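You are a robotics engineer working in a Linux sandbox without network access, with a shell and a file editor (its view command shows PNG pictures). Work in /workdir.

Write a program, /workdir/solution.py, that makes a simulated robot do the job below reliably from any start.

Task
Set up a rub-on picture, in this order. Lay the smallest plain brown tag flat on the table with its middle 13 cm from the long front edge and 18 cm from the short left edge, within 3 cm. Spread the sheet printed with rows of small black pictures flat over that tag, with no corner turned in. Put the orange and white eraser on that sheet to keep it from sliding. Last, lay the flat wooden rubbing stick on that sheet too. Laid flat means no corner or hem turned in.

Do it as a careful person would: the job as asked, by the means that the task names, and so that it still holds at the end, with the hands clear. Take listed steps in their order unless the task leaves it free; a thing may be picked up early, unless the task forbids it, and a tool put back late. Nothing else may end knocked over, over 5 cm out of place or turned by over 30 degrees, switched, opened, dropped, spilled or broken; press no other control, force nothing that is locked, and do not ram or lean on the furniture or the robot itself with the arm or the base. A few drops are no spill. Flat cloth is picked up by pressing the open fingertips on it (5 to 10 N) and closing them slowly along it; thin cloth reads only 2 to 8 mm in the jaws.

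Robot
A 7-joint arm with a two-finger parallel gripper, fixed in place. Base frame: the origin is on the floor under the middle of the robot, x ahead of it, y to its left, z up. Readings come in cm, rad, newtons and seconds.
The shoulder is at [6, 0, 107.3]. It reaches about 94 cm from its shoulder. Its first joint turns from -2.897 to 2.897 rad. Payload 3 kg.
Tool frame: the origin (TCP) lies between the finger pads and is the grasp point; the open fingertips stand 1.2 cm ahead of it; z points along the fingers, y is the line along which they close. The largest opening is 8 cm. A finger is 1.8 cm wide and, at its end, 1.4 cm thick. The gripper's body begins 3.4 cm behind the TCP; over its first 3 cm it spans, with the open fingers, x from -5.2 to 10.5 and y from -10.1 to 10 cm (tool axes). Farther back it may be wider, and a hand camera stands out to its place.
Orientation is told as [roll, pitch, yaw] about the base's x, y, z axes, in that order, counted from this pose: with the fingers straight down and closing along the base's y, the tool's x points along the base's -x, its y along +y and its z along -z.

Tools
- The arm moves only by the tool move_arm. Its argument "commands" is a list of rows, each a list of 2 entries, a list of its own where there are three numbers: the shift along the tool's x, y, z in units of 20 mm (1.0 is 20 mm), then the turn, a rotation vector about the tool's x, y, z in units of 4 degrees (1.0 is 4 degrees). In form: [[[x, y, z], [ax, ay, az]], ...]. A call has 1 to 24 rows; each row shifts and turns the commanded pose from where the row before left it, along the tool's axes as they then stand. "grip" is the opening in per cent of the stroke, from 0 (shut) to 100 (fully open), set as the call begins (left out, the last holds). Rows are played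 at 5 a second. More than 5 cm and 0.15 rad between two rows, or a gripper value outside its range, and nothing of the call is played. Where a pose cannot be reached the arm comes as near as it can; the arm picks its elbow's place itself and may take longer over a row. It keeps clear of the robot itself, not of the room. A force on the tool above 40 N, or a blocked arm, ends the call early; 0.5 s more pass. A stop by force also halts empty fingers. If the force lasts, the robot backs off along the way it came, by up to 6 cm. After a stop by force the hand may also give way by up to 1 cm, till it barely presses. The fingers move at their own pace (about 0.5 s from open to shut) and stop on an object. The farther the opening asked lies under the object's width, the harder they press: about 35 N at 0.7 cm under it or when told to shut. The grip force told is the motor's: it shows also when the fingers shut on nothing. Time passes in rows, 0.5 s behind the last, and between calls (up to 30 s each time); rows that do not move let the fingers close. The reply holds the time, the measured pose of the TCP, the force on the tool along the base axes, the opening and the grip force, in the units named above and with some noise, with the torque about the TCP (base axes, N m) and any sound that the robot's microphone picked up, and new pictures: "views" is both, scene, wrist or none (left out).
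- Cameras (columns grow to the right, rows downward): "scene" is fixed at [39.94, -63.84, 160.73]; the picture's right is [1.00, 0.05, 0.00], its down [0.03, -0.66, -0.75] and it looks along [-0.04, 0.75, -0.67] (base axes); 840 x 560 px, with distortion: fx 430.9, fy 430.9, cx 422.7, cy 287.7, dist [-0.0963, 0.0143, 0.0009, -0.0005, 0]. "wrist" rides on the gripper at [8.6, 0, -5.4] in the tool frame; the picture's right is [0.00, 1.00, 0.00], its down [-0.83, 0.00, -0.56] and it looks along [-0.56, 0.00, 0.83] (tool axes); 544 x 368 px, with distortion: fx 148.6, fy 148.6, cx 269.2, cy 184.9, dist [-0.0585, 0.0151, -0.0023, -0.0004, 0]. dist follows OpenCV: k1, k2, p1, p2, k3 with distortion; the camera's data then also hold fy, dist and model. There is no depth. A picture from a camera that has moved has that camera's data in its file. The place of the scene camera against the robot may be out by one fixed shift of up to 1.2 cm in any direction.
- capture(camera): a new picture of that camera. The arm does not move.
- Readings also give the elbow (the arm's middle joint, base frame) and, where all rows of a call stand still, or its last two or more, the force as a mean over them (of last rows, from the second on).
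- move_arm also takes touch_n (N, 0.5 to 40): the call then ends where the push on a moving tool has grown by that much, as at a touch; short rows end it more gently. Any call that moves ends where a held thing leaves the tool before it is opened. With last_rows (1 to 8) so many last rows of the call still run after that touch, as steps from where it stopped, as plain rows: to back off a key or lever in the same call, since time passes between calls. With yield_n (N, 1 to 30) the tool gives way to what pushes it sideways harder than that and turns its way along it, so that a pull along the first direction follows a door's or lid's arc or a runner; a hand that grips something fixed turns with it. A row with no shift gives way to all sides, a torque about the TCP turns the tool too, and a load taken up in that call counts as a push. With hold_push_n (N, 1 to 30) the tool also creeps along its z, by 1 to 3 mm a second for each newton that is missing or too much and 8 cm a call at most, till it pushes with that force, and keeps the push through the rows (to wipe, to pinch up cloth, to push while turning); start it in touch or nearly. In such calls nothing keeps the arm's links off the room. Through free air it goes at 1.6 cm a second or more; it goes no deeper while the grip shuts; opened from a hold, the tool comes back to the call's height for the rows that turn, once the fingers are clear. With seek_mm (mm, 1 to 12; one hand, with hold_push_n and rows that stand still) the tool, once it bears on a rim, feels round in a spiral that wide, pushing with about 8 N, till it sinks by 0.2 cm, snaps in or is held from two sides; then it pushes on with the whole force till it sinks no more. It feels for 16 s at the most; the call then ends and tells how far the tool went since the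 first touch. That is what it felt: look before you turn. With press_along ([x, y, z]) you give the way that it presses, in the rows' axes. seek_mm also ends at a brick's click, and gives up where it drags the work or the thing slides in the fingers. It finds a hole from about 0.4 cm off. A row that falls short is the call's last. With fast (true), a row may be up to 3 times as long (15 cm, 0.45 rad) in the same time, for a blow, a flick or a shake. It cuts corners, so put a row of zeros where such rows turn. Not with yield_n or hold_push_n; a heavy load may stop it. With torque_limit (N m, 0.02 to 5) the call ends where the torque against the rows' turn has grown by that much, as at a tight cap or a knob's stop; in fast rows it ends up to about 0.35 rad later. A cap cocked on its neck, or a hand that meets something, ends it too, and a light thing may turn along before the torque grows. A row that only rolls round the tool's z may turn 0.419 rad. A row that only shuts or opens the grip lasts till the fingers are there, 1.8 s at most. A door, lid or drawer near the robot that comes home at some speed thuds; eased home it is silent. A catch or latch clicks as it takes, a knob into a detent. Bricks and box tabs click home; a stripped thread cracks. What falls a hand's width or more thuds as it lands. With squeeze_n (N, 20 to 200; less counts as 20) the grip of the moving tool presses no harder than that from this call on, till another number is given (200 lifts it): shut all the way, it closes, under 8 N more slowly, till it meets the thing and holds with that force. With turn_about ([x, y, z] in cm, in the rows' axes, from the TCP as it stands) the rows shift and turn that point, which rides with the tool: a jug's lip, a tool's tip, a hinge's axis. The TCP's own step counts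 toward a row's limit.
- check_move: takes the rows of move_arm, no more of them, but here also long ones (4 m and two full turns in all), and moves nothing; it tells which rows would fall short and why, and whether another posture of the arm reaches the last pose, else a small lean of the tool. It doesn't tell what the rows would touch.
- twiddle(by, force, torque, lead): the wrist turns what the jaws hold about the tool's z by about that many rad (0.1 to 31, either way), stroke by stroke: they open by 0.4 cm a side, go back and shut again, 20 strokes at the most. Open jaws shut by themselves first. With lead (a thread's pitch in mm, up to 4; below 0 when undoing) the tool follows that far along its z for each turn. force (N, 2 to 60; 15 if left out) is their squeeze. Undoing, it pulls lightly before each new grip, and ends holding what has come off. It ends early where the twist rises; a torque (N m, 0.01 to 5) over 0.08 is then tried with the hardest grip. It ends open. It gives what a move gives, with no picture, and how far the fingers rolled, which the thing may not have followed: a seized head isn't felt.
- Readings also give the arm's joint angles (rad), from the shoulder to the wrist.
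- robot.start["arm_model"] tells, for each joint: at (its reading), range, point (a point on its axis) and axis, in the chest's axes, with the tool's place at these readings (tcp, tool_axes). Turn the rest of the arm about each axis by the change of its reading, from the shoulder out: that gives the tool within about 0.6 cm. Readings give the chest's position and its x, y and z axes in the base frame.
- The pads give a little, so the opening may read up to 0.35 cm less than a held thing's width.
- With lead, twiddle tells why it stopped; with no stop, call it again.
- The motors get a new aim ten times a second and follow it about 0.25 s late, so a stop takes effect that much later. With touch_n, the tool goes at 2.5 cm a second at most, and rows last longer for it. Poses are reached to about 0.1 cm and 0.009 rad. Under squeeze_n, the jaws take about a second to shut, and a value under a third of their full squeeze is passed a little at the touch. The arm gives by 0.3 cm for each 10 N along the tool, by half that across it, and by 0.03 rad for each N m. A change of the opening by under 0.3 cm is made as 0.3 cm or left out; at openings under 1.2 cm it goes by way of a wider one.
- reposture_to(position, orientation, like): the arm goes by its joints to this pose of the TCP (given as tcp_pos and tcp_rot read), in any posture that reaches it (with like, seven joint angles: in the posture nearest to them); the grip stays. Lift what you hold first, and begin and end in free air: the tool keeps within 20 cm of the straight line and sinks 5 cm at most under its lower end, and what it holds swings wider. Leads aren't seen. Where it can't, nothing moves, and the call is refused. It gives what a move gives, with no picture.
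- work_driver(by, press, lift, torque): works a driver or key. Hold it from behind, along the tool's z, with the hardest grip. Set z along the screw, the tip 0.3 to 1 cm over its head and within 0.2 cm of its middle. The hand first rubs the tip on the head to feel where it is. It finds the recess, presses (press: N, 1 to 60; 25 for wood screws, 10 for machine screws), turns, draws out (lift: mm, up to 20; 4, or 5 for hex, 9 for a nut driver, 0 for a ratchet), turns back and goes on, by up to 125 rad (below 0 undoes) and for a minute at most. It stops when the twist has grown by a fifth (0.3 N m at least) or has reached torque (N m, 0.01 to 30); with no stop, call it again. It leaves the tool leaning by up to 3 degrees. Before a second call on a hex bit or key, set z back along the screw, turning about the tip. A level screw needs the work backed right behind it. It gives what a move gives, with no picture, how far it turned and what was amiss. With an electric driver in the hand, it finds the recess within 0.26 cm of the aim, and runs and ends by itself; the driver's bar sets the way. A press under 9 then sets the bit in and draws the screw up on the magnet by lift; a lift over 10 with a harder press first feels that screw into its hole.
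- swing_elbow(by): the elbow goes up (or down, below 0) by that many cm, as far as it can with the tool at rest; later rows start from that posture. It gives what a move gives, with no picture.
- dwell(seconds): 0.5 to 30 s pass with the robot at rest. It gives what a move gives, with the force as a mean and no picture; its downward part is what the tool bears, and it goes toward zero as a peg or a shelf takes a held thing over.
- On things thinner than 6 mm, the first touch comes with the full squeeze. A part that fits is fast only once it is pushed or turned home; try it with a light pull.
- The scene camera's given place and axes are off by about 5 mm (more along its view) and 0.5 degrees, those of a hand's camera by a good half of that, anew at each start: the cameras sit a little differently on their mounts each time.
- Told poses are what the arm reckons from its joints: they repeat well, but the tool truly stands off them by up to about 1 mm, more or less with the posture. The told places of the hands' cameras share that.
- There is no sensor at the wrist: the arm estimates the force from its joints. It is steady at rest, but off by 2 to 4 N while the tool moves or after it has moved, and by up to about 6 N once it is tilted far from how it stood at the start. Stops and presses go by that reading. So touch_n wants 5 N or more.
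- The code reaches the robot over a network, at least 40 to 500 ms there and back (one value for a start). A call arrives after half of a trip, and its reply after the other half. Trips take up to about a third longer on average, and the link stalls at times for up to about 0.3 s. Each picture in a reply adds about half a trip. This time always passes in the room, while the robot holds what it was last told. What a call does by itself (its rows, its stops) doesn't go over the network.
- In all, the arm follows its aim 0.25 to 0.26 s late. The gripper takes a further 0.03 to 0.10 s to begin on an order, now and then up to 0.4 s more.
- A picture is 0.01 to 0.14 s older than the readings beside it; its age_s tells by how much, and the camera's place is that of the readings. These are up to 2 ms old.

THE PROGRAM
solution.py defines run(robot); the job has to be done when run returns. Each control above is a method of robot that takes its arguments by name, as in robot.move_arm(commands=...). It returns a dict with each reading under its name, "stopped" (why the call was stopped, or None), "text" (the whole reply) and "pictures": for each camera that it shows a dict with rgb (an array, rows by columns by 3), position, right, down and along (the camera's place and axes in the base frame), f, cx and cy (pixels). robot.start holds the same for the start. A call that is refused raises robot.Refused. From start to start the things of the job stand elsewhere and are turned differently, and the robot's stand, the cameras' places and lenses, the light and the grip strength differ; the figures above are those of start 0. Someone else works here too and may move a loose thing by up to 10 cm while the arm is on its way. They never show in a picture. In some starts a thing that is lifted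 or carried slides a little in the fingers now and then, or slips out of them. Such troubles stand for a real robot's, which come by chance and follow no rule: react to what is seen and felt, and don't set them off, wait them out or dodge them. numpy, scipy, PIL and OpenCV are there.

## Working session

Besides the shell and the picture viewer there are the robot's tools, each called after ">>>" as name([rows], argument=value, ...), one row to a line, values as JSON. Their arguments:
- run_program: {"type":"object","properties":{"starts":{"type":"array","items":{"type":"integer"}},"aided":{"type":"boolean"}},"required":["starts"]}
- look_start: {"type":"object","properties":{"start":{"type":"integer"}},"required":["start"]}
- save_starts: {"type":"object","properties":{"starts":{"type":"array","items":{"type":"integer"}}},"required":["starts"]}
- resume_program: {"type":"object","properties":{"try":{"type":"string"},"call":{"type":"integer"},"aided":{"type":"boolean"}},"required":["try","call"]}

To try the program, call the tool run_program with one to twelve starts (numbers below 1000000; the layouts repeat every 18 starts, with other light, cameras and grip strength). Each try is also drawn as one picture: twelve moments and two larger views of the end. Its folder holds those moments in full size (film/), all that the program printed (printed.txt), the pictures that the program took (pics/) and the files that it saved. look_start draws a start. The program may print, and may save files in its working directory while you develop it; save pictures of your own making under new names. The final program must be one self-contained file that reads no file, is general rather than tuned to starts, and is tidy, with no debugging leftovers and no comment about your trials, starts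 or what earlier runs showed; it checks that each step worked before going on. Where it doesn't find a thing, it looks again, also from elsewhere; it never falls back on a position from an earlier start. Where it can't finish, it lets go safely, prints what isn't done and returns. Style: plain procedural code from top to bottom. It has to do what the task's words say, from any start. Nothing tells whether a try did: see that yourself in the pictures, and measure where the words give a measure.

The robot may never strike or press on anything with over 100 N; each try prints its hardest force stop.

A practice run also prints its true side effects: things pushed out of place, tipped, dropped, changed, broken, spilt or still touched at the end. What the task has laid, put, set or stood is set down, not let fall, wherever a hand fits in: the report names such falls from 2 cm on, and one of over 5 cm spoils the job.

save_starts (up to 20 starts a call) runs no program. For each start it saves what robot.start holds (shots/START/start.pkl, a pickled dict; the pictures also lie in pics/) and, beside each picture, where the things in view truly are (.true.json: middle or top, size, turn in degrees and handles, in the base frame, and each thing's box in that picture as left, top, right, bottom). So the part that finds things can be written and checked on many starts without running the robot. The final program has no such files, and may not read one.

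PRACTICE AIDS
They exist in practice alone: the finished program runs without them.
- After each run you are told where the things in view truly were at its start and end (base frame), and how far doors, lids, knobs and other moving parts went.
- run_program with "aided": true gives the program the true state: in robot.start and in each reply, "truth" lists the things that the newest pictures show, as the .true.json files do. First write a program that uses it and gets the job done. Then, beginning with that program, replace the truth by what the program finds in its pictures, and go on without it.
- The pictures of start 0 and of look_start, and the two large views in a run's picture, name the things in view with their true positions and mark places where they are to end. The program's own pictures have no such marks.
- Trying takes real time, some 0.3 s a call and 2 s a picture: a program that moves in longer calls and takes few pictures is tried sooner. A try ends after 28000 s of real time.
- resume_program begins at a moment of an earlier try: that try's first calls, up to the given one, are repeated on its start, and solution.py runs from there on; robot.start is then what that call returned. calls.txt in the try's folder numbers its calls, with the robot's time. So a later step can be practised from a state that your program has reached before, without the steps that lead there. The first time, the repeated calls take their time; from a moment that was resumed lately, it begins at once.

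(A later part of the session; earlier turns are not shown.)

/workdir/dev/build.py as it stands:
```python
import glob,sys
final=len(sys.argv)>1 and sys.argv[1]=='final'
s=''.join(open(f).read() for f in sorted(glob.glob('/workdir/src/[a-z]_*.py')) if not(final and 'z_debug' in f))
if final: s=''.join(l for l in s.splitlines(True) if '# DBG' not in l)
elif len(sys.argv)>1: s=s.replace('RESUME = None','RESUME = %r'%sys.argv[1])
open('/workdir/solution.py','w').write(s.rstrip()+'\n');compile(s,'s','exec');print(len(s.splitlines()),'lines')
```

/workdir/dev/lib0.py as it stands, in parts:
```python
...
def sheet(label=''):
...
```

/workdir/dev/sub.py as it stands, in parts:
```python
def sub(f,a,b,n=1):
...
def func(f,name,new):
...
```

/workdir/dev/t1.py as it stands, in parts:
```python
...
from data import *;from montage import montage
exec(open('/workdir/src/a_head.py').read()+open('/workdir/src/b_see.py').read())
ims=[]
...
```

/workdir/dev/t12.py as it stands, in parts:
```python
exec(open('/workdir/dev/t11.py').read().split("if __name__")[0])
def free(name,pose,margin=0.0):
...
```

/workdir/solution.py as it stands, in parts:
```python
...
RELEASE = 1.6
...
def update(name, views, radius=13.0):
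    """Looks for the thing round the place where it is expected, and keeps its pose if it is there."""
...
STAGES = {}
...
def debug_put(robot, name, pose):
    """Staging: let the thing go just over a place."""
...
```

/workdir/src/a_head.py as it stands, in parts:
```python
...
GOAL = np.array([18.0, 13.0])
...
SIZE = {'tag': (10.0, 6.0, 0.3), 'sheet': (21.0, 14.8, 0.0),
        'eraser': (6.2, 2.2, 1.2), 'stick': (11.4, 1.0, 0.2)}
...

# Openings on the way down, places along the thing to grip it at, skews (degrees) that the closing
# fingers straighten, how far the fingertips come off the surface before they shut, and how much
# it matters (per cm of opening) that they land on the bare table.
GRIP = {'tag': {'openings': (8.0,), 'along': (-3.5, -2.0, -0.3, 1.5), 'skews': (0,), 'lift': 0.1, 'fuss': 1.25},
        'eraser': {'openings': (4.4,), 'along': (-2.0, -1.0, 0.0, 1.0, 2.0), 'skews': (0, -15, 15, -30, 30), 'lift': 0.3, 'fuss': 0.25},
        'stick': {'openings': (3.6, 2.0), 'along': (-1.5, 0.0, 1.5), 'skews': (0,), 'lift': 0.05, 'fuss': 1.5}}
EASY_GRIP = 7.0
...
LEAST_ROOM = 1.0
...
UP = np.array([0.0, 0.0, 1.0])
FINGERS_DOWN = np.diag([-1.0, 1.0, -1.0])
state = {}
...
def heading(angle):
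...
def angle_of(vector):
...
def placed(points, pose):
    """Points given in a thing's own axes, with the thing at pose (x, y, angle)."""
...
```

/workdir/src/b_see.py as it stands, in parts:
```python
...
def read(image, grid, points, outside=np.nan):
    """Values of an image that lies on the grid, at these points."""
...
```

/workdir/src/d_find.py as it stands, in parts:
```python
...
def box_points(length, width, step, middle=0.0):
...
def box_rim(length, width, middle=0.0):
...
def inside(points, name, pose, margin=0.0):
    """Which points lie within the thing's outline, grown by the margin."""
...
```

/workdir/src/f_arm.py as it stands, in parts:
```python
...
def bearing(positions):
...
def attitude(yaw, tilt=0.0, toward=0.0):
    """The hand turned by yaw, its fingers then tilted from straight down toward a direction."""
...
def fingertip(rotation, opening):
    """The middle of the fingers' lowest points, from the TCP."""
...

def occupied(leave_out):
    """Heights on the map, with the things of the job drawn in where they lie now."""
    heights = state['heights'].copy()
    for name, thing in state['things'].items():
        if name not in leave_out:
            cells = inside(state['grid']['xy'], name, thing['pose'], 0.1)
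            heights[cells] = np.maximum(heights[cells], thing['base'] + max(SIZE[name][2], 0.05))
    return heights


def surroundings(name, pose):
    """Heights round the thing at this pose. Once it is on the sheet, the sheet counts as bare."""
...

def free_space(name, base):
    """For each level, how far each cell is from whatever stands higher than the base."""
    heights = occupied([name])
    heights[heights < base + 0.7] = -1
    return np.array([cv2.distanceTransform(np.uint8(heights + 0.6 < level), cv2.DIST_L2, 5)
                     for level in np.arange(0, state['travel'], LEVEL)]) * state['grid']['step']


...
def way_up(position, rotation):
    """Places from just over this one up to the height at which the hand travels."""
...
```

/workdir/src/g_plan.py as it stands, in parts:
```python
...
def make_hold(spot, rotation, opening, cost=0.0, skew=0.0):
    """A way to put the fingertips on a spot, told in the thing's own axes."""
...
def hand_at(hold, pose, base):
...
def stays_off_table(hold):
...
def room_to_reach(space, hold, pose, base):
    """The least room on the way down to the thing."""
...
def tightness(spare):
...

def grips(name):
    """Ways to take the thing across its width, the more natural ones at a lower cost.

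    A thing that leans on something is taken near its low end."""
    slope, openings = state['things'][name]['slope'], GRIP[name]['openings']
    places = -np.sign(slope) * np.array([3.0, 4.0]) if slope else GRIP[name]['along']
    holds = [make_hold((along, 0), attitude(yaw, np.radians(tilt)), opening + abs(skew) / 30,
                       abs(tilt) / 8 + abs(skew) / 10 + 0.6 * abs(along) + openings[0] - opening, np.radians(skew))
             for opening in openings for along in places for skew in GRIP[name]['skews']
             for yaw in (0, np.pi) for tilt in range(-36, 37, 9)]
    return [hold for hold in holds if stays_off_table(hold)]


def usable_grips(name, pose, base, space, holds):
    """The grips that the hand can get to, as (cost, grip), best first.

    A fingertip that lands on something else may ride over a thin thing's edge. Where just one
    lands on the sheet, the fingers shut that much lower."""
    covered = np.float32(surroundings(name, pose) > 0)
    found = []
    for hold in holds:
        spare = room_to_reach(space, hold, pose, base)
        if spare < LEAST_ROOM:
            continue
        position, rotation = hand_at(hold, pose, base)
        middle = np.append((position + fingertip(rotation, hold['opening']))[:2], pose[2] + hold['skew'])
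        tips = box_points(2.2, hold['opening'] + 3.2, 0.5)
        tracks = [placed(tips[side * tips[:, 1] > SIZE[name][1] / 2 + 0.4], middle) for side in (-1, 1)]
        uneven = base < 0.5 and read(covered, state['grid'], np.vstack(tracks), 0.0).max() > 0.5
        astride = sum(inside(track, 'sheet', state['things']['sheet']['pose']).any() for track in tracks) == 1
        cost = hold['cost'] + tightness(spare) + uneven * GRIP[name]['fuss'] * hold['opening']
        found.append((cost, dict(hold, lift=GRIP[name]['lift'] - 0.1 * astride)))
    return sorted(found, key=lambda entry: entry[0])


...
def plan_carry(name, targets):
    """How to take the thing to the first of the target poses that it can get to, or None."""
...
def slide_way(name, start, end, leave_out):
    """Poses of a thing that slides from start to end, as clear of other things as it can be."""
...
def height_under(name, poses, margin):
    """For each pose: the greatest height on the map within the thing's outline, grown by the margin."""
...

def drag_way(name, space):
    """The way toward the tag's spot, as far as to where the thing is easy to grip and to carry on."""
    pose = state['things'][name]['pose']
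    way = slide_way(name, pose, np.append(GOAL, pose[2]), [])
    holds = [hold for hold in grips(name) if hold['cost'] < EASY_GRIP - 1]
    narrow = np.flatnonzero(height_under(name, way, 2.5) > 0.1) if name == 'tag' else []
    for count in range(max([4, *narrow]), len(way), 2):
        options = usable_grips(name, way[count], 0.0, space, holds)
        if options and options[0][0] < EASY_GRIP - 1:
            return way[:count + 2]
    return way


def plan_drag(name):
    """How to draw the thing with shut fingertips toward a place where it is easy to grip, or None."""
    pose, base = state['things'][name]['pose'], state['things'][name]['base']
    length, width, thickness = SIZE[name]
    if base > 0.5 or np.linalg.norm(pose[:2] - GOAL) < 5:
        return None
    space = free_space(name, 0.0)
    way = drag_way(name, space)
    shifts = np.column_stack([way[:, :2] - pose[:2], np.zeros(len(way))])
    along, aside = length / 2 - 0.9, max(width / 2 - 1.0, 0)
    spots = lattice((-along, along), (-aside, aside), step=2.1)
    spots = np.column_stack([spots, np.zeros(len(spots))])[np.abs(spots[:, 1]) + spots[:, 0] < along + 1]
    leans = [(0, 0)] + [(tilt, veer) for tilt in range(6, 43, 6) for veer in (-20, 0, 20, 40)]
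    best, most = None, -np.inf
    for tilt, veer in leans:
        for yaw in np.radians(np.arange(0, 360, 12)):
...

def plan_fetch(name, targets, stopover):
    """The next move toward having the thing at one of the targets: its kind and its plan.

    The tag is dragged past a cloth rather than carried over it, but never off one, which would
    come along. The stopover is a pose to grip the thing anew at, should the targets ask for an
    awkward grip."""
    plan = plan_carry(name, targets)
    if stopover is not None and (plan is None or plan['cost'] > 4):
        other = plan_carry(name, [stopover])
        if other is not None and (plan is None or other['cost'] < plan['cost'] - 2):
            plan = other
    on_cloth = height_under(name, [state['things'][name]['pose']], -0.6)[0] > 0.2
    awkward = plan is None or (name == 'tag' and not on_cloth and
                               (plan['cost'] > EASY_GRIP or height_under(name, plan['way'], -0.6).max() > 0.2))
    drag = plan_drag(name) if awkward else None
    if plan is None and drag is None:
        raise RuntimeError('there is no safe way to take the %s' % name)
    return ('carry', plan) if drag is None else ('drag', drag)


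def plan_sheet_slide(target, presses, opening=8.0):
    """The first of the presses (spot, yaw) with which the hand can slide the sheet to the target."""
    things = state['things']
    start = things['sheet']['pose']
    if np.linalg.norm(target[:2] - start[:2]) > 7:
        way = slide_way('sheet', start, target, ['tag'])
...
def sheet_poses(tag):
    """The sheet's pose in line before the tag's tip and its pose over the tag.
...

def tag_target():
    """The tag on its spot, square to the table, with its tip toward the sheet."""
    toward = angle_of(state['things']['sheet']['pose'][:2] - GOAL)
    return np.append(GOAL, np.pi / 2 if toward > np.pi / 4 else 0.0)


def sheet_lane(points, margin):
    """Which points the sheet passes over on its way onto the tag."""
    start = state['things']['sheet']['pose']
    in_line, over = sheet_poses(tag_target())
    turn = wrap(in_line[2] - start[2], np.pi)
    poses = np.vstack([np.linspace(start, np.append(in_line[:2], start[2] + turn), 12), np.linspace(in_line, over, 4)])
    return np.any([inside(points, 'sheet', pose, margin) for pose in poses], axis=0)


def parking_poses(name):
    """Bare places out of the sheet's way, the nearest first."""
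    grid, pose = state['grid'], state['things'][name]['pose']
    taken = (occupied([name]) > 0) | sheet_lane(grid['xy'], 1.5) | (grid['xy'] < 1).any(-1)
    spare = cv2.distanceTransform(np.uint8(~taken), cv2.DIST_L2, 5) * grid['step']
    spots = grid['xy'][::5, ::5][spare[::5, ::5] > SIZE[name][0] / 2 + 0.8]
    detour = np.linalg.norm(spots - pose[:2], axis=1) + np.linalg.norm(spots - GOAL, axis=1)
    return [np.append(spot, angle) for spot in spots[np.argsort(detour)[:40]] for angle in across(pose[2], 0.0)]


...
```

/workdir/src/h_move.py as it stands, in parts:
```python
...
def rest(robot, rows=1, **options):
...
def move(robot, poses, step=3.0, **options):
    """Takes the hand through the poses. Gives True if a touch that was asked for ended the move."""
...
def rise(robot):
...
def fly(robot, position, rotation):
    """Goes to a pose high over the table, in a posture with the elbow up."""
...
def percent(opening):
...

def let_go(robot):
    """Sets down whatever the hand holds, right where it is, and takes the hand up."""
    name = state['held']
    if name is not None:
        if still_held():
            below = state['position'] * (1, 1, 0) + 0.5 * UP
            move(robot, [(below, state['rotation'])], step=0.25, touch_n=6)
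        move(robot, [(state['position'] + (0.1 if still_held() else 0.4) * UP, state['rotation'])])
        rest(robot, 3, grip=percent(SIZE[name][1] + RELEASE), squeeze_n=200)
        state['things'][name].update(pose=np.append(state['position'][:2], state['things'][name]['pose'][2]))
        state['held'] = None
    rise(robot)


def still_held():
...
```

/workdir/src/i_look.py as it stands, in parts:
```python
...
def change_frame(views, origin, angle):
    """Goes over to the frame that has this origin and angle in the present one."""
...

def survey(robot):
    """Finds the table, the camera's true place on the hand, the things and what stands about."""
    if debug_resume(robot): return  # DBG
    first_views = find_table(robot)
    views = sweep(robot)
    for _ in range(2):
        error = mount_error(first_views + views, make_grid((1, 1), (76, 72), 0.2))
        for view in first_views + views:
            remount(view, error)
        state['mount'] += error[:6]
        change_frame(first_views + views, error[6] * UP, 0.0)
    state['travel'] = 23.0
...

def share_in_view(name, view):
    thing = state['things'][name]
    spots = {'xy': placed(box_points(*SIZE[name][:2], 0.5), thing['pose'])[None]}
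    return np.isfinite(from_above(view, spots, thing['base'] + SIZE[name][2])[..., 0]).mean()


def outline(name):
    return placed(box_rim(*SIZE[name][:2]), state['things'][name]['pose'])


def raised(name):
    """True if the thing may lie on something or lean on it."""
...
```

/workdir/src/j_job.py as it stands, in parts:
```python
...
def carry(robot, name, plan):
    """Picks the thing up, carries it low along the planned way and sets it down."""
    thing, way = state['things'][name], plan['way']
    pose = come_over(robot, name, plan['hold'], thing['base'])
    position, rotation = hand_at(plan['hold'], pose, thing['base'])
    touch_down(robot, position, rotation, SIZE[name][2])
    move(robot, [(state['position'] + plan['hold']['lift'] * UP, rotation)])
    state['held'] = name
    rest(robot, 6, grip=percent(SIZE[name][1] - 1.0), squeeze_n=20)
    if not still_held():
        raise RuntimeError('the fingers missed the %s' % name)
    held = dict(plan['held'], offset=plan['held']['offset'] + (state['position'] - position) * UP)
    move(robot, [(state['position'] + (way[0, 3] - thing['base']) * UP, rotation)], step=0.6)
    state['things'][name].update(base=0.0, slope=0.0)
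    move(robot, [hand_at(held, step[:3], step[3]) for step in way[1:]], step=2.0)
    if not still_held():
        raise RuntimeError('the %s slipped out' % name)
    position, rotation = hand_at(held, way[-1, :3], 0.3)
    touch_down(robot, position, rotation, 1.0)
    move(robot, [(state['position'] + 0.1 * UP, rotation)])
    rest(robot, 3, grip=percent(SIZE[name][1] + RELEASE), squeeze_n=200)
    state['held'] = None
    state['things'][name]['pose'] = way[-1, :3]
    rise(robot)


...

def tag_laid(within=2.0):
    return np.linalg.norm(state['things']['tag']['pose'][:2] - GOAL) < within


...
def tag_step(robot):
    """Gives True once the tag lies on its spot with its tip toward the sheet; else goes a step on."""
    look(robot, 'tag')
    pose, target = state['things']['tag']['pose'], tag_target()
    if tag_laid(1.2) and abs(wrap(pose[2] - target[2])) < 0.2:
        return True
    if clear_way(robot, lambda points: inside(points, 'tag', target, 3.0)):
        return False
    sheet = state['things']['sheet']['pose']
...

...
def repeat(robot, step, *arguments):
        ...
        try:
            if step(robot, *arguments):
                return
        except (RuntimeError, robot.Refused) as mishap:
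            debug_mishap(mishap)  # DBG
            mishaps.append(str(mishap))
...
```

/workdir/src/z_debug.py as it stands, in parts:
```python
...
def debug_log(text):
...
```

```bash
cd /workdir && cat > /tmp/e4.py <<'EOF'
import sys
sys.path.insert(0,'/workdir/dev')
from sub import *
sub('a_head.py', "# Openings on the way down, places", "# Opening on the way down, places")
sub('a_head.py', "{'openings': (8.0,),", "{'opening': 8.0,")
sub('a_head.py', "{'openings': (4.4,),", "{'opening': 4.4,")
sub('a_head.py', "{'openings': (3.6, 2.0),", "{'opening': 3.6,")
sub('a_head.py', "'fuss': 1.25}", "'fuss': 10}")
sub('a_head.py', "'fuss': 0.25}", "'fuss': 1}")
sub('a_head.py', "'fuss': 1.5}", "'fuss': 6}")
sub('a_head.py', "# it matters (per cm of opening) that they land on the bare table.", "# it matters that they land on the bare table.")
sub('j_job.py', "plan['hold']['lift'] * UP", "GRIP[name]['lift'] * UP")
func('g_plan.py','grips','''
def grips(name):
    """Ways to take the thing across its width, the more natural ones at a lower cost.

    A thing that leans on something is taken near its low end."""
    slope = state['things'][name]['slope']
    places = -np.sign(slope) * np.array([3.0, 4.0]) if slope else GRIP[name]['along']
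    holds = [make_hold((along, 0), attitude(yaw, np.radians(tilt)), GRIP[name]['opening'] + abs(skew) / 30,
                       abs(tilt) / 8 + abs(skew) / 10 + 0.6 * abs(along), np.radians(skew))
             for along in places for skew in GRIP[name]['skews']
             for yaw in (0, np.pi) for tilt in range(-36, 37, 9)]
    return [hold for hold in holds if stays_off_table(hold)]
''')
func('g_plan.py','usable_grips','''
def usable_grips(name, pose, base, space, holds):
    """The grips that the hand can get to, as (cost, grip), best first.

    A grip is uneven if a fingertip lands on something else: it may ride over a thin thing's edge."""
    covered = np.float32(surroundings(name, pose) > 0)
    found = []
    for hold in holds:
        spare = room_to_reach(space, hold, pose, base)
        if spare >= LEAST_ROOM:
            position, rotation = hand_at(hold, pose, base)
            middle = np.append((position + fingertip(rotation, hold['opening']))[:2], pose[2] + hold['skew'])
            tips = box_points(2.2, hold['opening'] + 3.2, 0.5)
            landing = placed(tips[np.abs(tips[:, 1]) > SIZE[name][1] / 2 + 0.4], middle)
            uneven = base < 0.5 and read(covered, state['grid'], landing, 0.0).max() > 0.5
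            found.append((hold['cost'] + tightness(spare) + uneven * GRIP[name]['fuss'], dict(hold, uneven=uneven)))
    return sorted(found, key=lambda entry: entry[0])
''')
sub('f_arm.py', "def free_space(name, base):", '''def bare_room(taken):
    """For each cell, how far it is from the taken cells and from the table's edges."""
    free = ~taken & (state['grid']['xy'] > 1).all(-1)
    return cv2.distanceTransform(np.uint8(free), cv2.DIST_L2, 5) * state['grid']['step']


def free_space(name, base):''')
func('g_plan.py','drag_way','''
def open_place(name):
    """The place a little way from the thing at which it has most bare table round it."""
    spare = bare_room(occupied([name]) > 0)
    shift = max(5 * heading(np.arange(16) * np.pi / 8).T,
                key=lambda option: read(spare, state['grid'], outline(name) + option, 0.0).min())
    return state['things'][name]['pose'][:2] + shift


def drag_way(name, place, space):
    """The way toward the place, as far as to where the thing is easy to grip and to carry on."""
    pose = state['things'][name]['pose']
    way = slide_way(name, pose, np.append(place, pose[2]), [])
    holds = [hold for hold in grips(name) if hold['cost'] < EASY_GRIP - 1]
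    narrow = np.flatnonzero(height_under(name, way, 2.5) > 0.1) if name == 'tag' else []
    for count in range(max([4, *narrow]), len(way), 2):
        options = usable_grips(name, way[count], 0.0, space, holds)
        if options and options[0][0] < EASY_GRIP - 1:
            return way[:count + 2]
    return way
''')
sub('g_plan.py','''def plan_drag(name):
    """How to draw the thing with shut fingertips toward a place where it is easy to grip, or None."""''','''def plan_drag(name, place):
    """How to draw the thing with shut fingertips toward the place, or None."""''')
sub('g_plan.py',"np.linalg.norm(pose[:2] - GOAL) < 5:","np.linalg.norm(pose[:2] - place) < 4:")
sub('g_plan.py',"way = drag_way(name, space)","way = drag_way(name, place, space)")
func('g_plan.py','plan_fetch','''
def plan_fetch(name, targets, stopover):
    """The next move toward having the thing at one of the targets: its kind and its plan.

    A thing that is hard to grip is first dragged to where that is easy. The tag is dragged past
    a cloth rather than carried over it. Nothing is dragged off a cloth or the sheet without need,
    as these would come along. The stopover is a pose to grip the thing anew at, should the targets
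    ask for an awkward grip."""
    plan = plan_carry(name, targets)
    if stopover is not None and (plan is None or plan['cost'] > 4):
        other = plan_carry(name, [stopover])
        if other is not None and (plan is None or other['cost'] < plan['cost'] - 2):
            plan = other
    pose, drag = state['things'][name]['pose'], None
    on_wood = height_under(name, [pose], -0.4)[0] < 0.2 and not inside(pose[:2], 'sheet', state['things']['sheet']['pose'])
    if plan is None:
        drag = plan_drag(name, GOAL)
    elif on_wood and name == 'tag' and (plan['cost'] > EASY_GRIP or height_under(name, plan['way'], -0.6).max() > 0.2):
        drag = plan_drag(name, GOAL)
    elif on_wood and name == 'stick' and plan['hold']['uneven']:
        drag = plan_drag(name, open_place(name))
    if plan is None and drag is None:
        raise RuntimeError('there is no safe way to take the %s' % name)
    return ('carry', plan) if drag is None else ('drag', drag)
''')
func('g_plan.py','tag_target','')
sub('g_plan.py',"sheet_poses(tag_target())","sheet_poses(state['tag_target'])")
sub('j_job.py',"state['things']['tag']['pose'], tag_target()","state['things']['tag']['pose'], state['tag_target']")
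sub('j_job.py',"def tag_laid(", '''def tag_target():
    """The tag on its spot, square to the table, with its tip toward the sheet."""
    toward = angle_of(state['things']['sheet']['pose'][:2] - GOAL)
    return np.append(GOAL, np.pi / 2 if toward > np.pi / 4 else 0.0)


def tag_laid(''')
sub('j_job.py',"""        survey(robot)
""","""        survey(robot)
        feel_table(robot)
        state['tag_target'] = tag_target()
""")
sub('g_plan.py',"""    taken = (occupied([name]) > 0) | sheet_lane(grid['xy'], 1.5) | (grid['xy'] < 1).any(-1)
    spare = cv2.distanceTransform(np.uint8(~taken), cv2.DIST_L2, 5) * grid['step']
""","""    spare = bare_room((occupied([name]) > 0) | sheet_lane(grid['xy'], 1.5))
""")
func('i_look.py','outline','')
sub('f_arm.py',"def occupied(leave_out):",'''def outline(name):
    return placed(box_rim(*SIZE[name][:2]), state['things'][name]['pose'])


def occupied(leave_out):''')
sub('i_look.py',"def share_in_view(",'''def feel_table(robot):
    """Corrects the table's height by a light touch on a bare spot near the tag's.

    Pictures from above hardly tell a higher table from a camera that sits farther back."""
    spots = state['grid']['xy'][::5, ::5][bare_room(occupied([]) > 0)[::5, ::5] > 5]
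    spots = spots[np.argsort(np.linalg.norm(spots - GOAL, axis=1))]
    hold, space = make_hold((0, 0), FINGERS_DOWN, 0.0), free_space(None, 0.0)
    poses = (np.append(spot, bearing(spot)) for spot in spots)
    pose = next((pose for pose in poses if room_to_reach(space, hold, pose, 0.0) > 2 * LEAST_ROOM), None)
    if pose is None:
        raise RuntimeError('there is no bare spot on the table')
    position, rotation = hand_at(hold, pose, 0.0)
    fly(robot, way_up(position, rotation)[-1], rotation)
    move(robot, [(position + 2.5 * UP, rotation)], grip=0)
    for _ in range(2):
        if not move(robot, [(position - 2.5 * UP, rotation)], step=0.2, touch_n=6):
            raise RuntimeError('no touch where the table should be')
    error = state['position'][2] - position[2]
    debug_log('FELT %.2f -> %.2f' % (error, state['origin'][2] + error))  # DBG
    change_frame([], error * UP, 0.0)
    state['mount'][2] -= error
    rise(robot)


def share_in_view(''')
sub('j_job.py',"""        try:
            if step(robot, *arguments):
                return
""","""        try:
            let_go(robot)
            if step(robot, *arguments):
                return
""")
sub('j_job.py',"""                break
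            let_go(robot)
    raise""","""                break
    raise""")
EOF
python /tmp/e4.py && func=1 && python dev/build.py && sed -n '/^def repeat/,$p' src/j_job.py && sed -n '/^def let_go/,/^def still/p' src/h_move.py
```

```text
1656 lines
def repeat(robot, step, *arguments):
    """Repeats a step till it tells that it is through. After a mishap it lets go and looks anew."""
    mishaps = []
    for _ in range(25):
        debug_state()  # DBG
        try:
            let_go(robot)
            if step(robot, *arguments):
                return
        except (RuntimeError, robot.Refused) as mishap:
            debug_mishap(mishap)  # DBG
            mishaps.append(str(mishap))
            if len(mishaps) > 12:
                break
    raise RuntimeError(mishaps[-1] if mishaps else 'the steps made no headway')


def left_to_do():
    if 'heights' not in state:
        return ['all of the job']
    checks = {'the tag on its spot': tag_laid(), 'the sheet over the tag': sheet_spread(),
              "the sheet's corners flat": state['sheet_flat'],
              'the eraser on the sheet': on_sheet('eraser'), 'the stick on the sheet': on_sheet('stick')}
    return [part for part, done in checks.items() if not done]


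def run(robot):
    shoulder = np.array(robot.start['chest position'], float) + robot.start['arm_model']['point'][0]
    state.clear()
    state.update(origin=np.zeros(3), angle=0.0, mount=np.zeros(6), shoulder=shoulder, things={},
                 held=None, tag_covered=False, sheet_flat=False, travel=robot.start['tcp_pos'][2])
    note(robot.start)
    try:
        survey(robot)
        feel_table(robot)
        state['tag_target'] = tag_target()
        debug_stage(robot, 'tag')  # DBG
        for _ in range(4):
            if not (tag_laid() and state['tag_covered']):
                repeat(robot, tag_step)
            debug_stage(robot, 'sheet')  # DBG
            repeat(robot, sheet_step)
            for name in ('eraser', 'stick'):
                if tag_laid() and sheet_spread():
                    debug_stage(robot, name)  # DBG
                    repeat(robot, weight_step, name)
            if not left_to_do():
                break
    except (RuntimeError, robot.Refused) as trouble:
        print('Stopped:', trouble)
        with contextlib.suppress(RuntimeError, robot.Refused):
            let_go(robot)
    undone = left_to_do()
    print('Not done: ' + '; '.join(undone) if undone else 'Done.')
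def let_go(robot):
    """Sets down whatever the hand holds, right where it is, and takes the hand up."""
    name = state['held']
    if name is not None:
        if still_held():
            below = state['position'] * (1, 1, 0) + 0.5 * UP
            move(robot, [(below, state['rotation'])], step=0.25, touch_n=6)
        move(robot, [(state['position'] + (0.1 if still_held() else 0.4) * UP, state['rotation'])])
        rest(robot, 3, grip=percent(SIZE[name][1] + RELEASE), squeeze_n=200)
        state['things'][name].update(pose=np.append(state['position'][:2], state['things'][name]['pose'][2]))
        state['held'] = None
    rise(robot)


def still_held():
```

```bash
cd /workdir && cat > /tmp/e5.py <<'EOF'
import sys
sys.path.insert(0,'/workdir/dev')
from sub import *
func('h_move.py','let_go','''
def let_go(robot):
    """Sets down whatever the hand holds, right where it is, and takes the hand up."""
    name = state['held']
    if name is not None and still_held():
        below = state['position'] * (1, 1, 0) + 0.5 * UP
        move(robot, [(below, state['rotation'])], step=0.25, touch_n=6)
        move(robot, [(state['position'] + 0.1 * UP, state['rotation'])])
    if name is not None:
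        rest(robot, 3, grip=percent(SIZE[name][1] + RELEASE), squeeze_n=200)
        state['things'][name]['pose'] = np.append(state['position'][:2], state['things'][name]['pose'][2])
        state['held'] = None
    rise(robot)
''')
EOF
python /tmp/e5.py && python dev/build.py && cat >> solution.py <<'EOF'


def _k():
    return int(abs(state['origin'][1] / 3.5)) % 4


def _stage2(robot):
    sheet = state['things']['sheet']['pose']
    k = _k()
    pose = np.append(placed((0, -7.4 - [0.8, 1.5, 2.3, 1.5][k]), sheet), sheet[2] + [0.0, 0.05, -0.1, 0.6][k])
    debug_log('staging to %s' % pose)
    debug_put(robot, 'stick', pose)
STAGES.update(stick=_stage2)
EOF
python - <<'EOF'
for y in (44.5,48.6,55.8,59.4,62.7): print(y,int(y/3.5)%4)
EOF
```

```text
1656 lines
44.5 0
48.6 1
55.8 3
59.4 0
62.7 1
```

>>> run_program(starts=[5,9,2,14,10], aided=true)

```text
start 5: the program ran to its end; ended at 621 s after 344 calls; force stops 0; side effects: none; picture: runs/019_start5/film.png
truly, at the start (base frame, cm): small tag middle [88.3, 29.4, 90.1], turned -90.0 degrees; near left table corner top [52.0, 27.0, 90.0], turned -90.0 degrees; rub-on transfer sheet middle [56.0, 0.0, 90.0], its own corners [[43.8, 4.0, 90.1], [48.1, -10.2, 90.0], [68.2, -4.0, 90.0], [63.9, 10.1, 90.1]], 100% lying open; eraser middle [75.4, -0.2, 90.6], turned -8.0 degrees; wooden rubbing stick middle [59.0, -18.0, 93.1], turned -90.0 degrees; sanding block middle [59.0, -18.0, 91.5], turned 0.0 degrees
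truly, at the end (base frame, cm): small tag middle [51.9, 26.5, 90.1], turned -180.0 degrees; near left table corner top [52.0, 27.0, 90.0], turned -90.0 degrees; rub-on transfer sheet middle [51.2, 26.2, 90.2], its own corners [[40.6, 33.4, 90.0], [40.9, 18.6, 90.0], [61.9, 19.1, 90.0], [61.6, 33.9, 90.0]], 100% lying open; eraser middle [50.8, 29.0, 90.9], turned 1.0 degrees; wooden rubbing stick middle [59.3, -18.2, 93.1], turned -90.0 degrees; sanding block middle [59.3, -18.2, 91.5], turned 0.0 degrees; white backing paper middle [86.3, -8.2, 90.0], its own corners [[75.9, -0.6, 90.0], [75.7, -15.4, 90.0], [96.8, -15.7, 90.0], [96.9, -0.9, 90.0]], 100% lying open; cotton rag middle [74.8, 16.0, 90.1], its own corners [[69.4, 25.7, 90.1], [70.6, 5.9, 90.1], [71.1, 5.8, 90.3], [69.6, 25.5, 90.3]], 53% lying open
truly, parts that move: mister button slides from 0 (shut) to 7 (open) mm: -0 at the start, -0 to -0 on the way, -0 at the end
mishap: a move was stopped: stopped in row 1: the held thing left the tool; the commanded pose is now the measured one
mishap: the hand came down on something
mishap: the hand came down on something
mishap: the hand came down on something
mishap: the hand came down on something
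mishap: the hand came down on something
mishap: the hand came down on something
mishap: the hand came down on something
mishap: the hand came down on something
mishap: the hand came down on something
mishap: the hand came down on something
mishap: the hand came down on something
mishap: the hand came down on something
mishap: the hand came down on something
Stopped: the hand came down on something
Not done: the stick on the sheet

start 9: the program ran to its end; ended at 509 s after 298 calls; force stops 1, the hardest at 40 N; side effects: none; picture: runs/019_start9/film.png
truly, at the start (base frame, cm): small tag middle [36.4, 73.2, 90.1], turned -45.0 degrees; near left table corner top [14.1, 45.3, 90.0], turned -45.0 degrees; rub-on transfer sheet middle [36.1, 29.0, 90.0], its own corners [[24.6, 23.2, 90.1], [37.7, 16.2, 90.0], [47.5, 34.8, 90.0], [34.5, 41.7, 90.1]], 100% lying open; eraser middle [54.6, 47.9, 90.6], turned -127.0 degrees; wooden rubbing stick middle [50.9, 18.4, 93.1], turned -45.0 degrees; sanding block middle [50.9, 18.4, 91.5], turned 45.0 degrees
truly, at the end (base frame, cm): small tag middle [24.3, 56.5, 90.1], turned 20.0 degrees; near left table corner top [14.1, 45.3, 90.0], turned -45.0 degrees; rub-on transfer sheet middle [36.1, 29.0, 90.0], its own corners [[24.6, 23.2, 90.1], [37.7, 16.2, 90.0], [47.5, 34.8, 90.0], [34.5, 41.7, 90.1]], 100% lying open; eraser middle [54.6, 47.9, 90.6], turned -127.0 degrees; wooden rubbing stick middle [50.9, 18.4, 93.1], turned -45.0 degrees; sanding block middle [50.9, 18.4, 91.5], turned 45.0 degrees; cotton rag middle [33.6, 52.7, 90.2], its own corners [[22.5, 52.0, 90.4], [40.9, 44.5, 90.1], [41.2, 44.9, 90.3], [22.8, 52.1, 90.6]], 54% lying open; white backing paper middle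 [63.3, 44.7, 90.0], its own corners [[50.6, 42.6, 90.0], [60.9, 32.0, 90.0], [76.0, 46.7, 90.0], [65.6, 57.3, 90.0]], 100% lying open; sponge middle [51.3, 59.8, 91.6]; mister button middle [22.3, 69.6, 103.4], slid to -0.0 (shut 0.0, open 0.7)
truly, parts that move: mister button slides from 0 (shut) to 7 (open) mm: -0 at the start, -0 to -0 on the way, -0 at the end
mishap: the tag has moved
mishap: a move was stopped: stopped in row 17: the force on the tool passed its limit at 40 N (the readings are from after the stop); the commanded pose is now the measured one
mishap: the fingers missed the tag
mishap: the fingers missed the tag
mishap: the fingers missed the tag
mishap: the tag is not to be seen
mishap: the tag is not to be seen
mishap: the tag is not to be seen
mishap: the tag is not to be seen
mishap: the tag is not to be seen
mishap: the tag is not to be seen
mishap: the tag is not to be seen
mishap: the tag is not to be seen
Stopped: the tag is not to be seen
Not done: the tag on its spot; the sheet over the tag; the sheet's corners flat; the eraser on the sheet; the stick on the sheet

start 2: the program ran to its end; ended at 633 s after 256 calls; force stops 0; side effects: none; picture: runs/019_start2/film.png
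truly, at the start (base frame, cm): small tag middle [17.5, 67.5, 90.1], turned -45.0 degrees; near left table corner top [14.1, 52.3, 90.0], turned -45.0 degrees; rub-on transfer sheet middle [36.0, 36.1, 90.0], its own corners [[24.6, 30.3, 90.1], [37.7, 23.3, 90.0], [47.5, 41.9, 90.0], [34.4, 48.8, 90.1]], 100% lying open; eraser middle [49.3, 48.4, 90.6], turned 5.0 degrees; wooden rubbing stick middle [50.9, 25.5, 93.1], turned -45.0 degrees; cotton rag middle [38.1, 60.7, 90.1], its own corners [[27.3, 63.8, 90.1], [42.2, 50.6, 90.1], [42.6, 50.8, 90.3], [27.6, 63.7, 90.3]], 53% lying open; mister button middle [22.2, 76.7, 103.4], slid to -0.0 (shut 0.0, open 0.7); sanding block middle [50.9, 25.5, 91.5], turned 45.0 degrees; water mister middle [22.2, 76.7, 96.0], turned -45.0 degrees; sponge middle [51.2, 66.8, 91.6]
truly, at the end (base frame, cm): small tag middle [14.3, 52.2, 90.1], turned -135.0 degrees; near left table corner top [14.1, 52.3, 90.0], turned -45.0 degrees; rub-on transfer sheet middle [14.7, 51.8, 90.2], its own corners [[2.0, 49.8, 90.0], [12.4, 39.2, 90.0], [27.4, 53.9, 90.0], [17.0, 64.5, 90.0]], 100% lying open; eraser middle [12.8, 53.8, 90.9], turned 44.0 degrees; wooden rubbing stick middle [20.9, 45.6, 90.2], turned 79.0 degrees; cotton rag middle [38.1, 60.7, 90.1], its own corners [[27.3, 63.8, 90.1], [42.2, 50.6, 90.1], [42.6, 50.8, 90.3], [27.6, 63.7, 90.3]], 53% lying open; mister button middle [22.2, 76.7, 103.4], slid to -0.0 (shut 0.0, open 0.7); water mister middle [22.2, 76.7, 96.0], turned -45.0 degrees; sanding block middle [51.1, 25.7, 91.5], turned 45.0 degrees; sponge middle [51.2, 66.8, 91.6]
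truly, parts that move: mister button slides from 0 (shut) to 7 (open) mm: -0 at the start, -0 to -0 on the way, -0 at the end
mishap: the stick has moved
mishap: the stick has moved
mishap: the stick has moved
mishap: the stick has moved
mishap: the stick has moved
mishap: the stick has moved
mishap: the stick has moved
mishap: the stick has moved
mishap: the stick has moved
mishap: the stick has moved
mishap: the stick has moved
mishap: the stick has moved
mishap: the stick has moved
Stopped: the stick has moved
Not done: the stick on the sheet

start 14: the program ran to its end; ended at 491 s after 224 calls; force stops 0; side effects: none; picture: runs/019_start14/film.png
truly, at the start (base frame, cm): small tag middle [31.5, 83.7, 90.1], turned -45.0 degrees; near left table corner top [14.1, 59.4, 90.0], turned -45.0 degrees; rub-on transfer sheet middle [36.0, 43.1, 90.0], its own corners [[24.6, 37.3, 90.1], [37.7, 30.4, 90.0], [47.5, 49.0, 90.0], [34.4, 55.9, 90.1]], 100% lying open; eraser middle [56.7, 41.3, 90.6], turned -162.0 degrees; wooden rubbing stick middle [50.9, 32.5, 93.1], turned -45.0 degrees
truly, at the end (base frame, cm): small tag middle [14.9, 59.8, 90.1], turned -135.0 degrees; near left table corner top [14.1, 59.4, 90.0], turned -45.0 degrees; rub-on transfer sheet middle [15.2, 59.2, 90.2], its own corners [[2.6, 57.2, 90.0], [12.9, 46.6, 90.0], [27.9, 61.3, 90.0], [17.6, 71.9, 90.0]], 100% lying open; eraser middle [13.1, 61.1, 90.9], turned -136.0 degrees; wooden rubbing stick middle [17.5, 56.7, 90.4], turned -135.0 degrees; mister button middle [22.2, 83.8, 103.4], slid to -0.0 (shut 0.0, open 0.7); cotton rag middle [38.1, 67.8, 90.1], its own corners [[27.3, 70.8, 90.1], [42.2, 57.6, 90.1], [42.6, 57.9, 90.3], [27.6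, 70.8, 90.3]], 53% lying open; water mister middle [22.2, 83.8, 96.0], turned -45.0 degrees
truly, parts that move: mister button slides from 0 (shut) to 7 (open) mm: -0 at the start, -0 to -0 on the way, -0 at the end
mishap: a move was stopped: stopped in row 13: the held thing left the tool; the commanded pose is now the measured one
mishap: a move was stopped: stopped in row 10: the held thing left the tool; the commanded pose is now the measured one
mishap: a move was stopped: stopped in row 7: the held thing left the tool; the commanded pose is now the measured one
mishap: a move was stopped: stopped in row 2: the held thing left the tool; the commanded pose is now the measured one
Done.

start 10: the program ran to its end; ended at 414 s after 187 calls; force stops 0; side effects: none; picture: runs/019_start10/film.png
truly, at the start (base frame, cm): small tag middle [21.3, 61.9, 90.1], turned -45.0 degrees; near left table corner top [14.1, 52.3, 90.0], turned -45.0 degrees; rub-on transfer sheet middle [36.1, 36.1, 90.0], its own corners [[24.6, 30.3, 90.1], [37.7, 23.3, 90.0], [47.5, 41.9, 90.0], [34.5, 48.8, 90.1]], 100% lying open; eraser middle [28.6, 54.6, 90.6], turned 71.0 degrees; wooden rubbing stick middle [50.9, 25.5, 93.1], turned -45.0 degrees; mister button middle [22.3, 76.7, 103.4], slid to -0.0 (shut 0.0, open 0.7); water mister middle [22.3, 76.7, 96.0], turned -45.0 degrees; cotton rag middle [38.1, 60.7, 90.1], its own corners [[27.3, 63.7, 90.1], [42.2, 50.5, 90.1], [42.6, 50.8, 90.3], [27.6, 63.7, 90.3]], 53% lying open
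truly, at the end (base frame, cm): small tag middle [14.1, 52.3, 90.1], turned -135.0 degrees; near left table corner top [14.1, 52.3, 90.0], turned -45.0 degrees; rub-on transfer sheet middle [13.6, 52.7, 90.2], its own corners [[0.7, 52.9, 90.0], [9.1, 40.7, 90.0], [26.4, 52.5, 90.0], [18.1, 64.7, 90.0]], 100% lying open; eraser middle [12.7, 53.9, 90.9], turned 46.0 degrees; wooden rubbing stick middle [16.0, 49.0, 90.4], turned 34.0 degrees; mister button middle [22.3, 76.7, 103.4], slid to -0.0 (shut 0.0, open 0.7); cotton rag middle [38.1, 60.7, 90.1], its own corners [[27.3, 63.7, 90.1], [42.2, 50.5, 90.1], [42.6, 50.8, 90.3], [27.6, 63.7, 90.3]], 53% lying open; water mister middle [22.3, 76.7, 96.0], turned -45.0 degrees
truly, parts that move: mister button slides from 0 (shut) to 7 (open) mm: -0 at the start, -0 to -0 on the way, -0 at the end
Done.
```

```bash
cd /workdir; grep -h -E "FELT|SURVEY" runs/019_*/log.txt | cut -c1-110; echo == 5; grep -E "see stick" runs/019_start5/log.txt | head -8; awk '/STAGE stick/{p=1} p{print; n++} n>24{exit}' runs/019_start5/log.txt | cut -c1-120 | grep -v "note<fly"; echo == 9;  awk '/FELT/{p=1} p{print; n++} n>62{exit}' runs/019_start9/log.txt | cut -c1-125 | grep -v -E "note<fly|see eraser|see sheet"
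```

```text
SURVEY origin [-7.59 55.57 89.95] angle -45.00 mount [-0.02 -0.15 -0.06] [ 0.1  -0.22  0.08] tallest 15.5
FELT 0.04 -> 89.99
SURVEY origin [-7.56 62.55 89.85] angle -45.00 mount [0.11 0.38 0.37] [-0.31 -0.08  0.04] tallest 16.5
FELT 0.10 -> 89.95
SURVEY origin [-7.62 55.49 90.06] angle -44.75 mount [-0.14  0.06  0.5 ] [-0.25 -0.24  0.02] tallest 15.5
FELT -0.03 -> 90.03
SURVEY origin [38.91 44.56 90.76] angle -90.00 mount [ 0.05  0.17 -0.77] [ 0.57 -0.34  0.06] tallest 14.5
FELT -0.77 -> 89.99
SURVEY origin [-7.41 48.39 90.23] angle -45.00 mount [ 0.13  0.05 -0.32] [-0.14 -0.37  0.  ] tallest 15.5
FELT -0.21 -> 90.02
== 5
    see stick (63.2 20.0 -180) b2.0 s1.04 truth (62.6 20.1 0)
    see stick (62.5 20.0 0) b2.0 s1.05 truth (62.6 20.1 0)
    see stick (61.9 20.2 -180) b2.0 s1.07 truth (62.6 20.1 0)
    see stick (61.7 20.2 180) b2.0 s1.03 truth (62.6 20.1 0)
    see stick (62.6 20.0 -0) b2.0 s1.05 truth (62.7 20.1 0)
    see stick (61.9 20.2 180) b2.0 s1.08 truth (62.7 20.1 0)
    see stick (61.8 20.2 180) b2.0 s1.04 truth (62.7 20.1 0)
    see stick (62.7 20.0 180) b2.0 s1.03 truth (62.7 20.1 0)
STAGE stick
staging to [26.56247032 12.29410892  1.58654415]
  #159 note<rest t333.3 p[59.53, 12.05, 23.78] yaw245 tilt30 F[-1.6, -0.8, 2.0] w8.01/0 q1 0.14 q7 -2.70  
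    see stick (62.5 20.0 0) b2.0 s1.05 truth (62.6 20.1 0)
  #161 note<move t338.6 p[62.5, 19.96, 11.21] yaw180 tilt0 F[-0.3, -0.3, 1.9] w3.63/0 q1 -0.25 q7 -1.90  
  #162 note<rest t339.3 p[62.49, 19.94, 11.2] yaw180 tilt0 F[-0.2, -0.3, 1.5] w3.63/0 q1 -0.25 q7 -1.90  
    see stick (61.9 20.2 -180) b2.0 s1.07 truth (62.6 20.1 0)
  #163 note<move t340.5 p[62.42, 20.03, 6.07] yaw180 tilt0 F[-0.7, 0.0, 3.0] w3.63/0 q1 -0.26 q7 -1.91  
  #164 note<rest t341.3 p[62.41, 19.99, 6.0] yaw180 tilt0 F[-0.4, 0.1, 2.3] w3.63/0 q1 -0.26 q7 -1.91  
    see stick (61.7 20.2 180) b2.0 s1.03 truth (62.6 20.1 0)
  #165 note<move t342.9 p[61.69, 20.2, 4.21] yaw180 tilt0 F[-1.3, -0.5, 2.6] w3.63/0 q1 -0.25 q7 -1.89  
  #166 note<move t344.1 p[61.73, 20.27, 4.2] yaw180 tilt0 F[-0.7, 0.0, 3.3] w3.63/0 q1 -0.25 q7 -1.90 stopped in row 3: 
  #167 note<move t345.4 p[61.73, 20.27, 4.2] yaw180 tilt0 F[-0.4, 0.6, 3.2] w3.63/0 q1 -0.25 q7 -1.90 stopped in row 4: 
staging: the hand came down on something
  #168 note<move t347.4 p[61.74, 20.23, 23.74] yaw180 tilt0 F[-0.4, 0.9, 0.6] w3.63/0 q1 -0.25 q7 -1.89  
  #170 note<rest t350.2 p[58.24, 12.15, 23.81] yaw246 tilt30 F[-1.7, -0.5, 2.1] w8.01/0 q1 0.21 q7 -2.67  
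    see tag (22.6 16.0 -22) b0.0 s0.33 truth (18.1 13.0 0)
    see stick (62.6 20.0 -0) b2.0 s1.05 truth (62.7 20.1 0)
  #172 note<move t355.7 p[62.66, 20.01, 11.23] yaw180 tilt0 F[-0.3, 0.0, 2.8] w3.63/0 q1 -0.26 q7 -1.92  
  #173 note<rest t356.5 p[62.65, 19.98, 11.25] yaw180 tilt0 F[-0.5, -0.2, 2.8] w3.63/0 q1 -0.26 q7 -1.92  
    see stick (61.9 20.2 180) b2.0 s1.08 truth (62.7 20.1 0)
== 9
FELT -0.21 -> 90.02
  #29 note<move t60.2 p[17.86, 14.01, 23.16] yaw123 tilt0 F[1.4, 1.1, -1.1] w0.00/25 q1 1.22 q7 -0.03  
STATE 29
  #31 note<rest t66.2 p[16.17, 39.86, 23.21] yaw287 tilt30 F[1.5, 1.3, -0.4] w7.99/0 q1 0.89 q7 -2.95  
    see tag (13.6 48.4 90) b0.0 s1.12 truth (13.4 48.5 90)
PLAN tag drag c0.0 off[ 0. -2.] yaw174 tilt0 skew0 from (13.6 48.4 90) to (14.6 22.4 90)
  #33 note<move t75.3 p[15.59, 48.26, 9.57] yaw174 tilt0 F[2.0, 0.4, 0.6] w0.00/29 q1 1.11 q7 -1.08  
  #34 note<rest t76.2 p[15.63, 48.23, 9.47] yaw174 tilt0 F[1.6, 0.9, -0.6] w0.00/28 q1 1.11 q7 -1.08  
    see tag (13.5 48.4 90) b0.0 s1.19 truth (13.4 48.5 90)
  #35 note<move t77.5 p[15.56, 48.36, 4.37] yaw174 tilt0 F[0.6, 0.2, 1.2] w0.00/29 q1 1.14 q7 -1.09  
  #36 note<rest t78.4 p[15.58, 48.36, 4.34] yaw174 tilt0 F[0.2, 0.9, 0.7] w0.00/29 q1 1.14 q7 -1.09  
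    see tag (22.7 49.6 131) b0.0 s1.13 truth (22.8 49.7 131)
MISHAP the tag has moved
STATE 36
  #37 note<move t80.7 p[17.08, 44.31, 23.07] yaw174 tilt0 F[3.2, 1.3, 0.8] w0.00/29 q1 1.13 q7 -1.09  
  #39 note<rest t85.3 p[24.28, 40.95, 23.22] yaw280 tilt30 F[1.8, 2.0, -0.7] w7.95/0 q1 0.75 q7 -2.96  
    see tag (23.0 49.6 132) b0.0 s1.10 truth (22.8 49.7 131)
PLAN tag drag c0.0 off[ 0. -2.] yaw192 tilt0 skew0 from (23.0 49.6 132) to (16.0 24.6 132)
  #41 note<move t96.5 p[24.47, 50.95, 9.49] yaw192 tilt0 F[1.3, -0.2, 2.1] w0.00/29 q1 1.00 q7 -1.51  
  #42 note<rest t97.4 p[24.45, 50.92, 9.45] yaw192 tilt0 F[1.1, -0.1, 0.8] w0.00/29 q1 1.00 q7 -1.51  
    see tag (22.9 49.7 132) b0.0 s1.17 truth (22.8 49.7 131)
  #43 note<move t98.7 p[24.47, 50.96, 4.36] yaw192 tilt0 F[0.3, 0.0, 0.2] w0.00/29 q1 1.02 q7 -1.52  
  #44 note<rest t99.6 p[24.5, 50.93, 4.3] yaw192 tilt0 F[0.6, -0.1, -1.2] w0.00/28 q1 1.02 q7 -1.52  
    see tag (22.9 49.7 131) b0.0 s0.91 truth (22.8 49.7 131)
  #45 note<move t101.2 p[24.36, 51.0, 2.29] yaw192 tilt0 F[1.9, 1.9, -1.4] w0.00/29 q1 1.02 q7 -1.52  
  #46 note<move t103.1 p[24.37, 51.02, 1.48] yaw192 tilt0 F[0.7, 0.1, 0.9] w0.00/28 q1 1.02 q7 -1.52 stopped in row 6: the fo
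  #47 note<rest t104.6 p[24.37, 51.04, 1.47] yaw192 tilt0 F[-0.2, -1.4, 6.4] w0.00/29 q1 1.02 q7 -1.52  
  #48 note<move t110.0 p[13.85, 38.6, 1.47] yaw192 tilt0 F[2.2, 2.0, 5.7] w0.00/29 q1 1.16 q7 -1.30  
  #49 note<move t114.0 p[17.32, 27.0, 1.22] yaw192 tilt0 F[1.6, 2.1, 0.4] w0.00/0 q1 1.14 q7 -1.28 stopped in row 17: the for
MISHAP a move was stopped: stopped in row 17: the force on the tool passed its limit at 40 N (the readings are from after the
STATE 49
  #50 note<move t116.3 p[17.4, 26.97, 23.16] yaw192 tilt0 F[0.8, 0.5, -1.0] w0.00/0 q1 1.09 q7 -1.30  
  #52 note<rest t120.4 p[19.47, 16.53, 23.25] yaw294 tilt30 F[1.3, 1.4, 0.3] w7.99/0 q1 1.55 q7 -2.85  
    see tag (18.3 32.1 153) b0.0 s0.74 truth (18.2 32.3 153)
  #54 note<rest t122.9 p[30.79, 18.69, 23.22] yaw280 tilt30 F[1.2, 1.4, 1.3] w7.99/0 q1 1.54 q7 -2.67  
    see tag (18.4 32.1 154) b0.0 s0.72 truth (18.2 32.3 153)
    see tag (18.5 32.1 154) b0.0 s0.73 truth (18.2 32.3 153)
  #56 note<rest t126.2 p[12.08, 7.75, 23.2] yaw308 tilt30 F[2.0, 1.3, -1.2] w7.99/0 q1 1.87 q7 -2.77  
    see tag (18.3 32.0 153) b0.0 s0.74 truth (18.2 32.3 153)
    see tag (18.2 31.9 153) b0.0 s0.80 truth (18.2 32.3 153)
PLAN tag carry c10.2 off[-0.3  0. ] yaw153 tilt0 skew0 from (18.2 31.9 153) to (18.0 13.0 76)
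  #58 note<move t133.9 p[18.44, 31.76, 9.3] yaw153 tilt0 F[1.3, 0.1, 0.4] w7.99/0 q1 1.16 q7 -0.67  
  #59 note<rest t134.7 p[18.46, 31.75, 9.26] yaw153 tilt0 F[-0.2, -0.7, 0.2] w7.99/0 q1 1.16 q7 -0.67  
    see tag (18.2 32.1 154) b0.0 s0.76 truth (18.2 32.3 153)
  #60 note<move t136.0 p[18.43, 31.7, 4.05] yaw152 tilt0 F[2.1, -0.4, -1.3] w7.99/0 q1 1.16 q7 -0.65  
  #61 note<rest t136.8 p[18.43, 31.68, 4.02] yaw152 tilt0 F[2.0, -0.4, -0.8] w7.99/0 q1 1.16 q7 -0.65  
    see tag (18.2 32.2 153) b0.0 s0.72 truth (18.2 32.3 153)
  #62 note<move t138.4 p[18.46, 31.98, 2.29] yaw154 tilt0 F[1.6, 1.7, 1.2] w7.99/0 q1 1.15 q7 -0.68  
  #63 note<move t140.6 p[18.44, 32.13, 1.44] yaw154 tilt1 F[-0.1, -0.9, 3.2] w7.99/0 q1 1.15 q7 -0.67 stopped in row 8: the f
  #64 note<move t141.4 p[18.46, 31.99, 1.51] yaw154 tilt0 F[1.4, 0.7, 0.6] w7.99/0 q1 1.15 q7 -0.67  
  #65 note<rest t144.3 p[18.47, 32.0, 1.52] yaw154 tilt0 F[2.5, 2.7, 0.6] w5.05/0 q1 1.15 q7 -0.67  
MISHAP the fingers missed the tag
```

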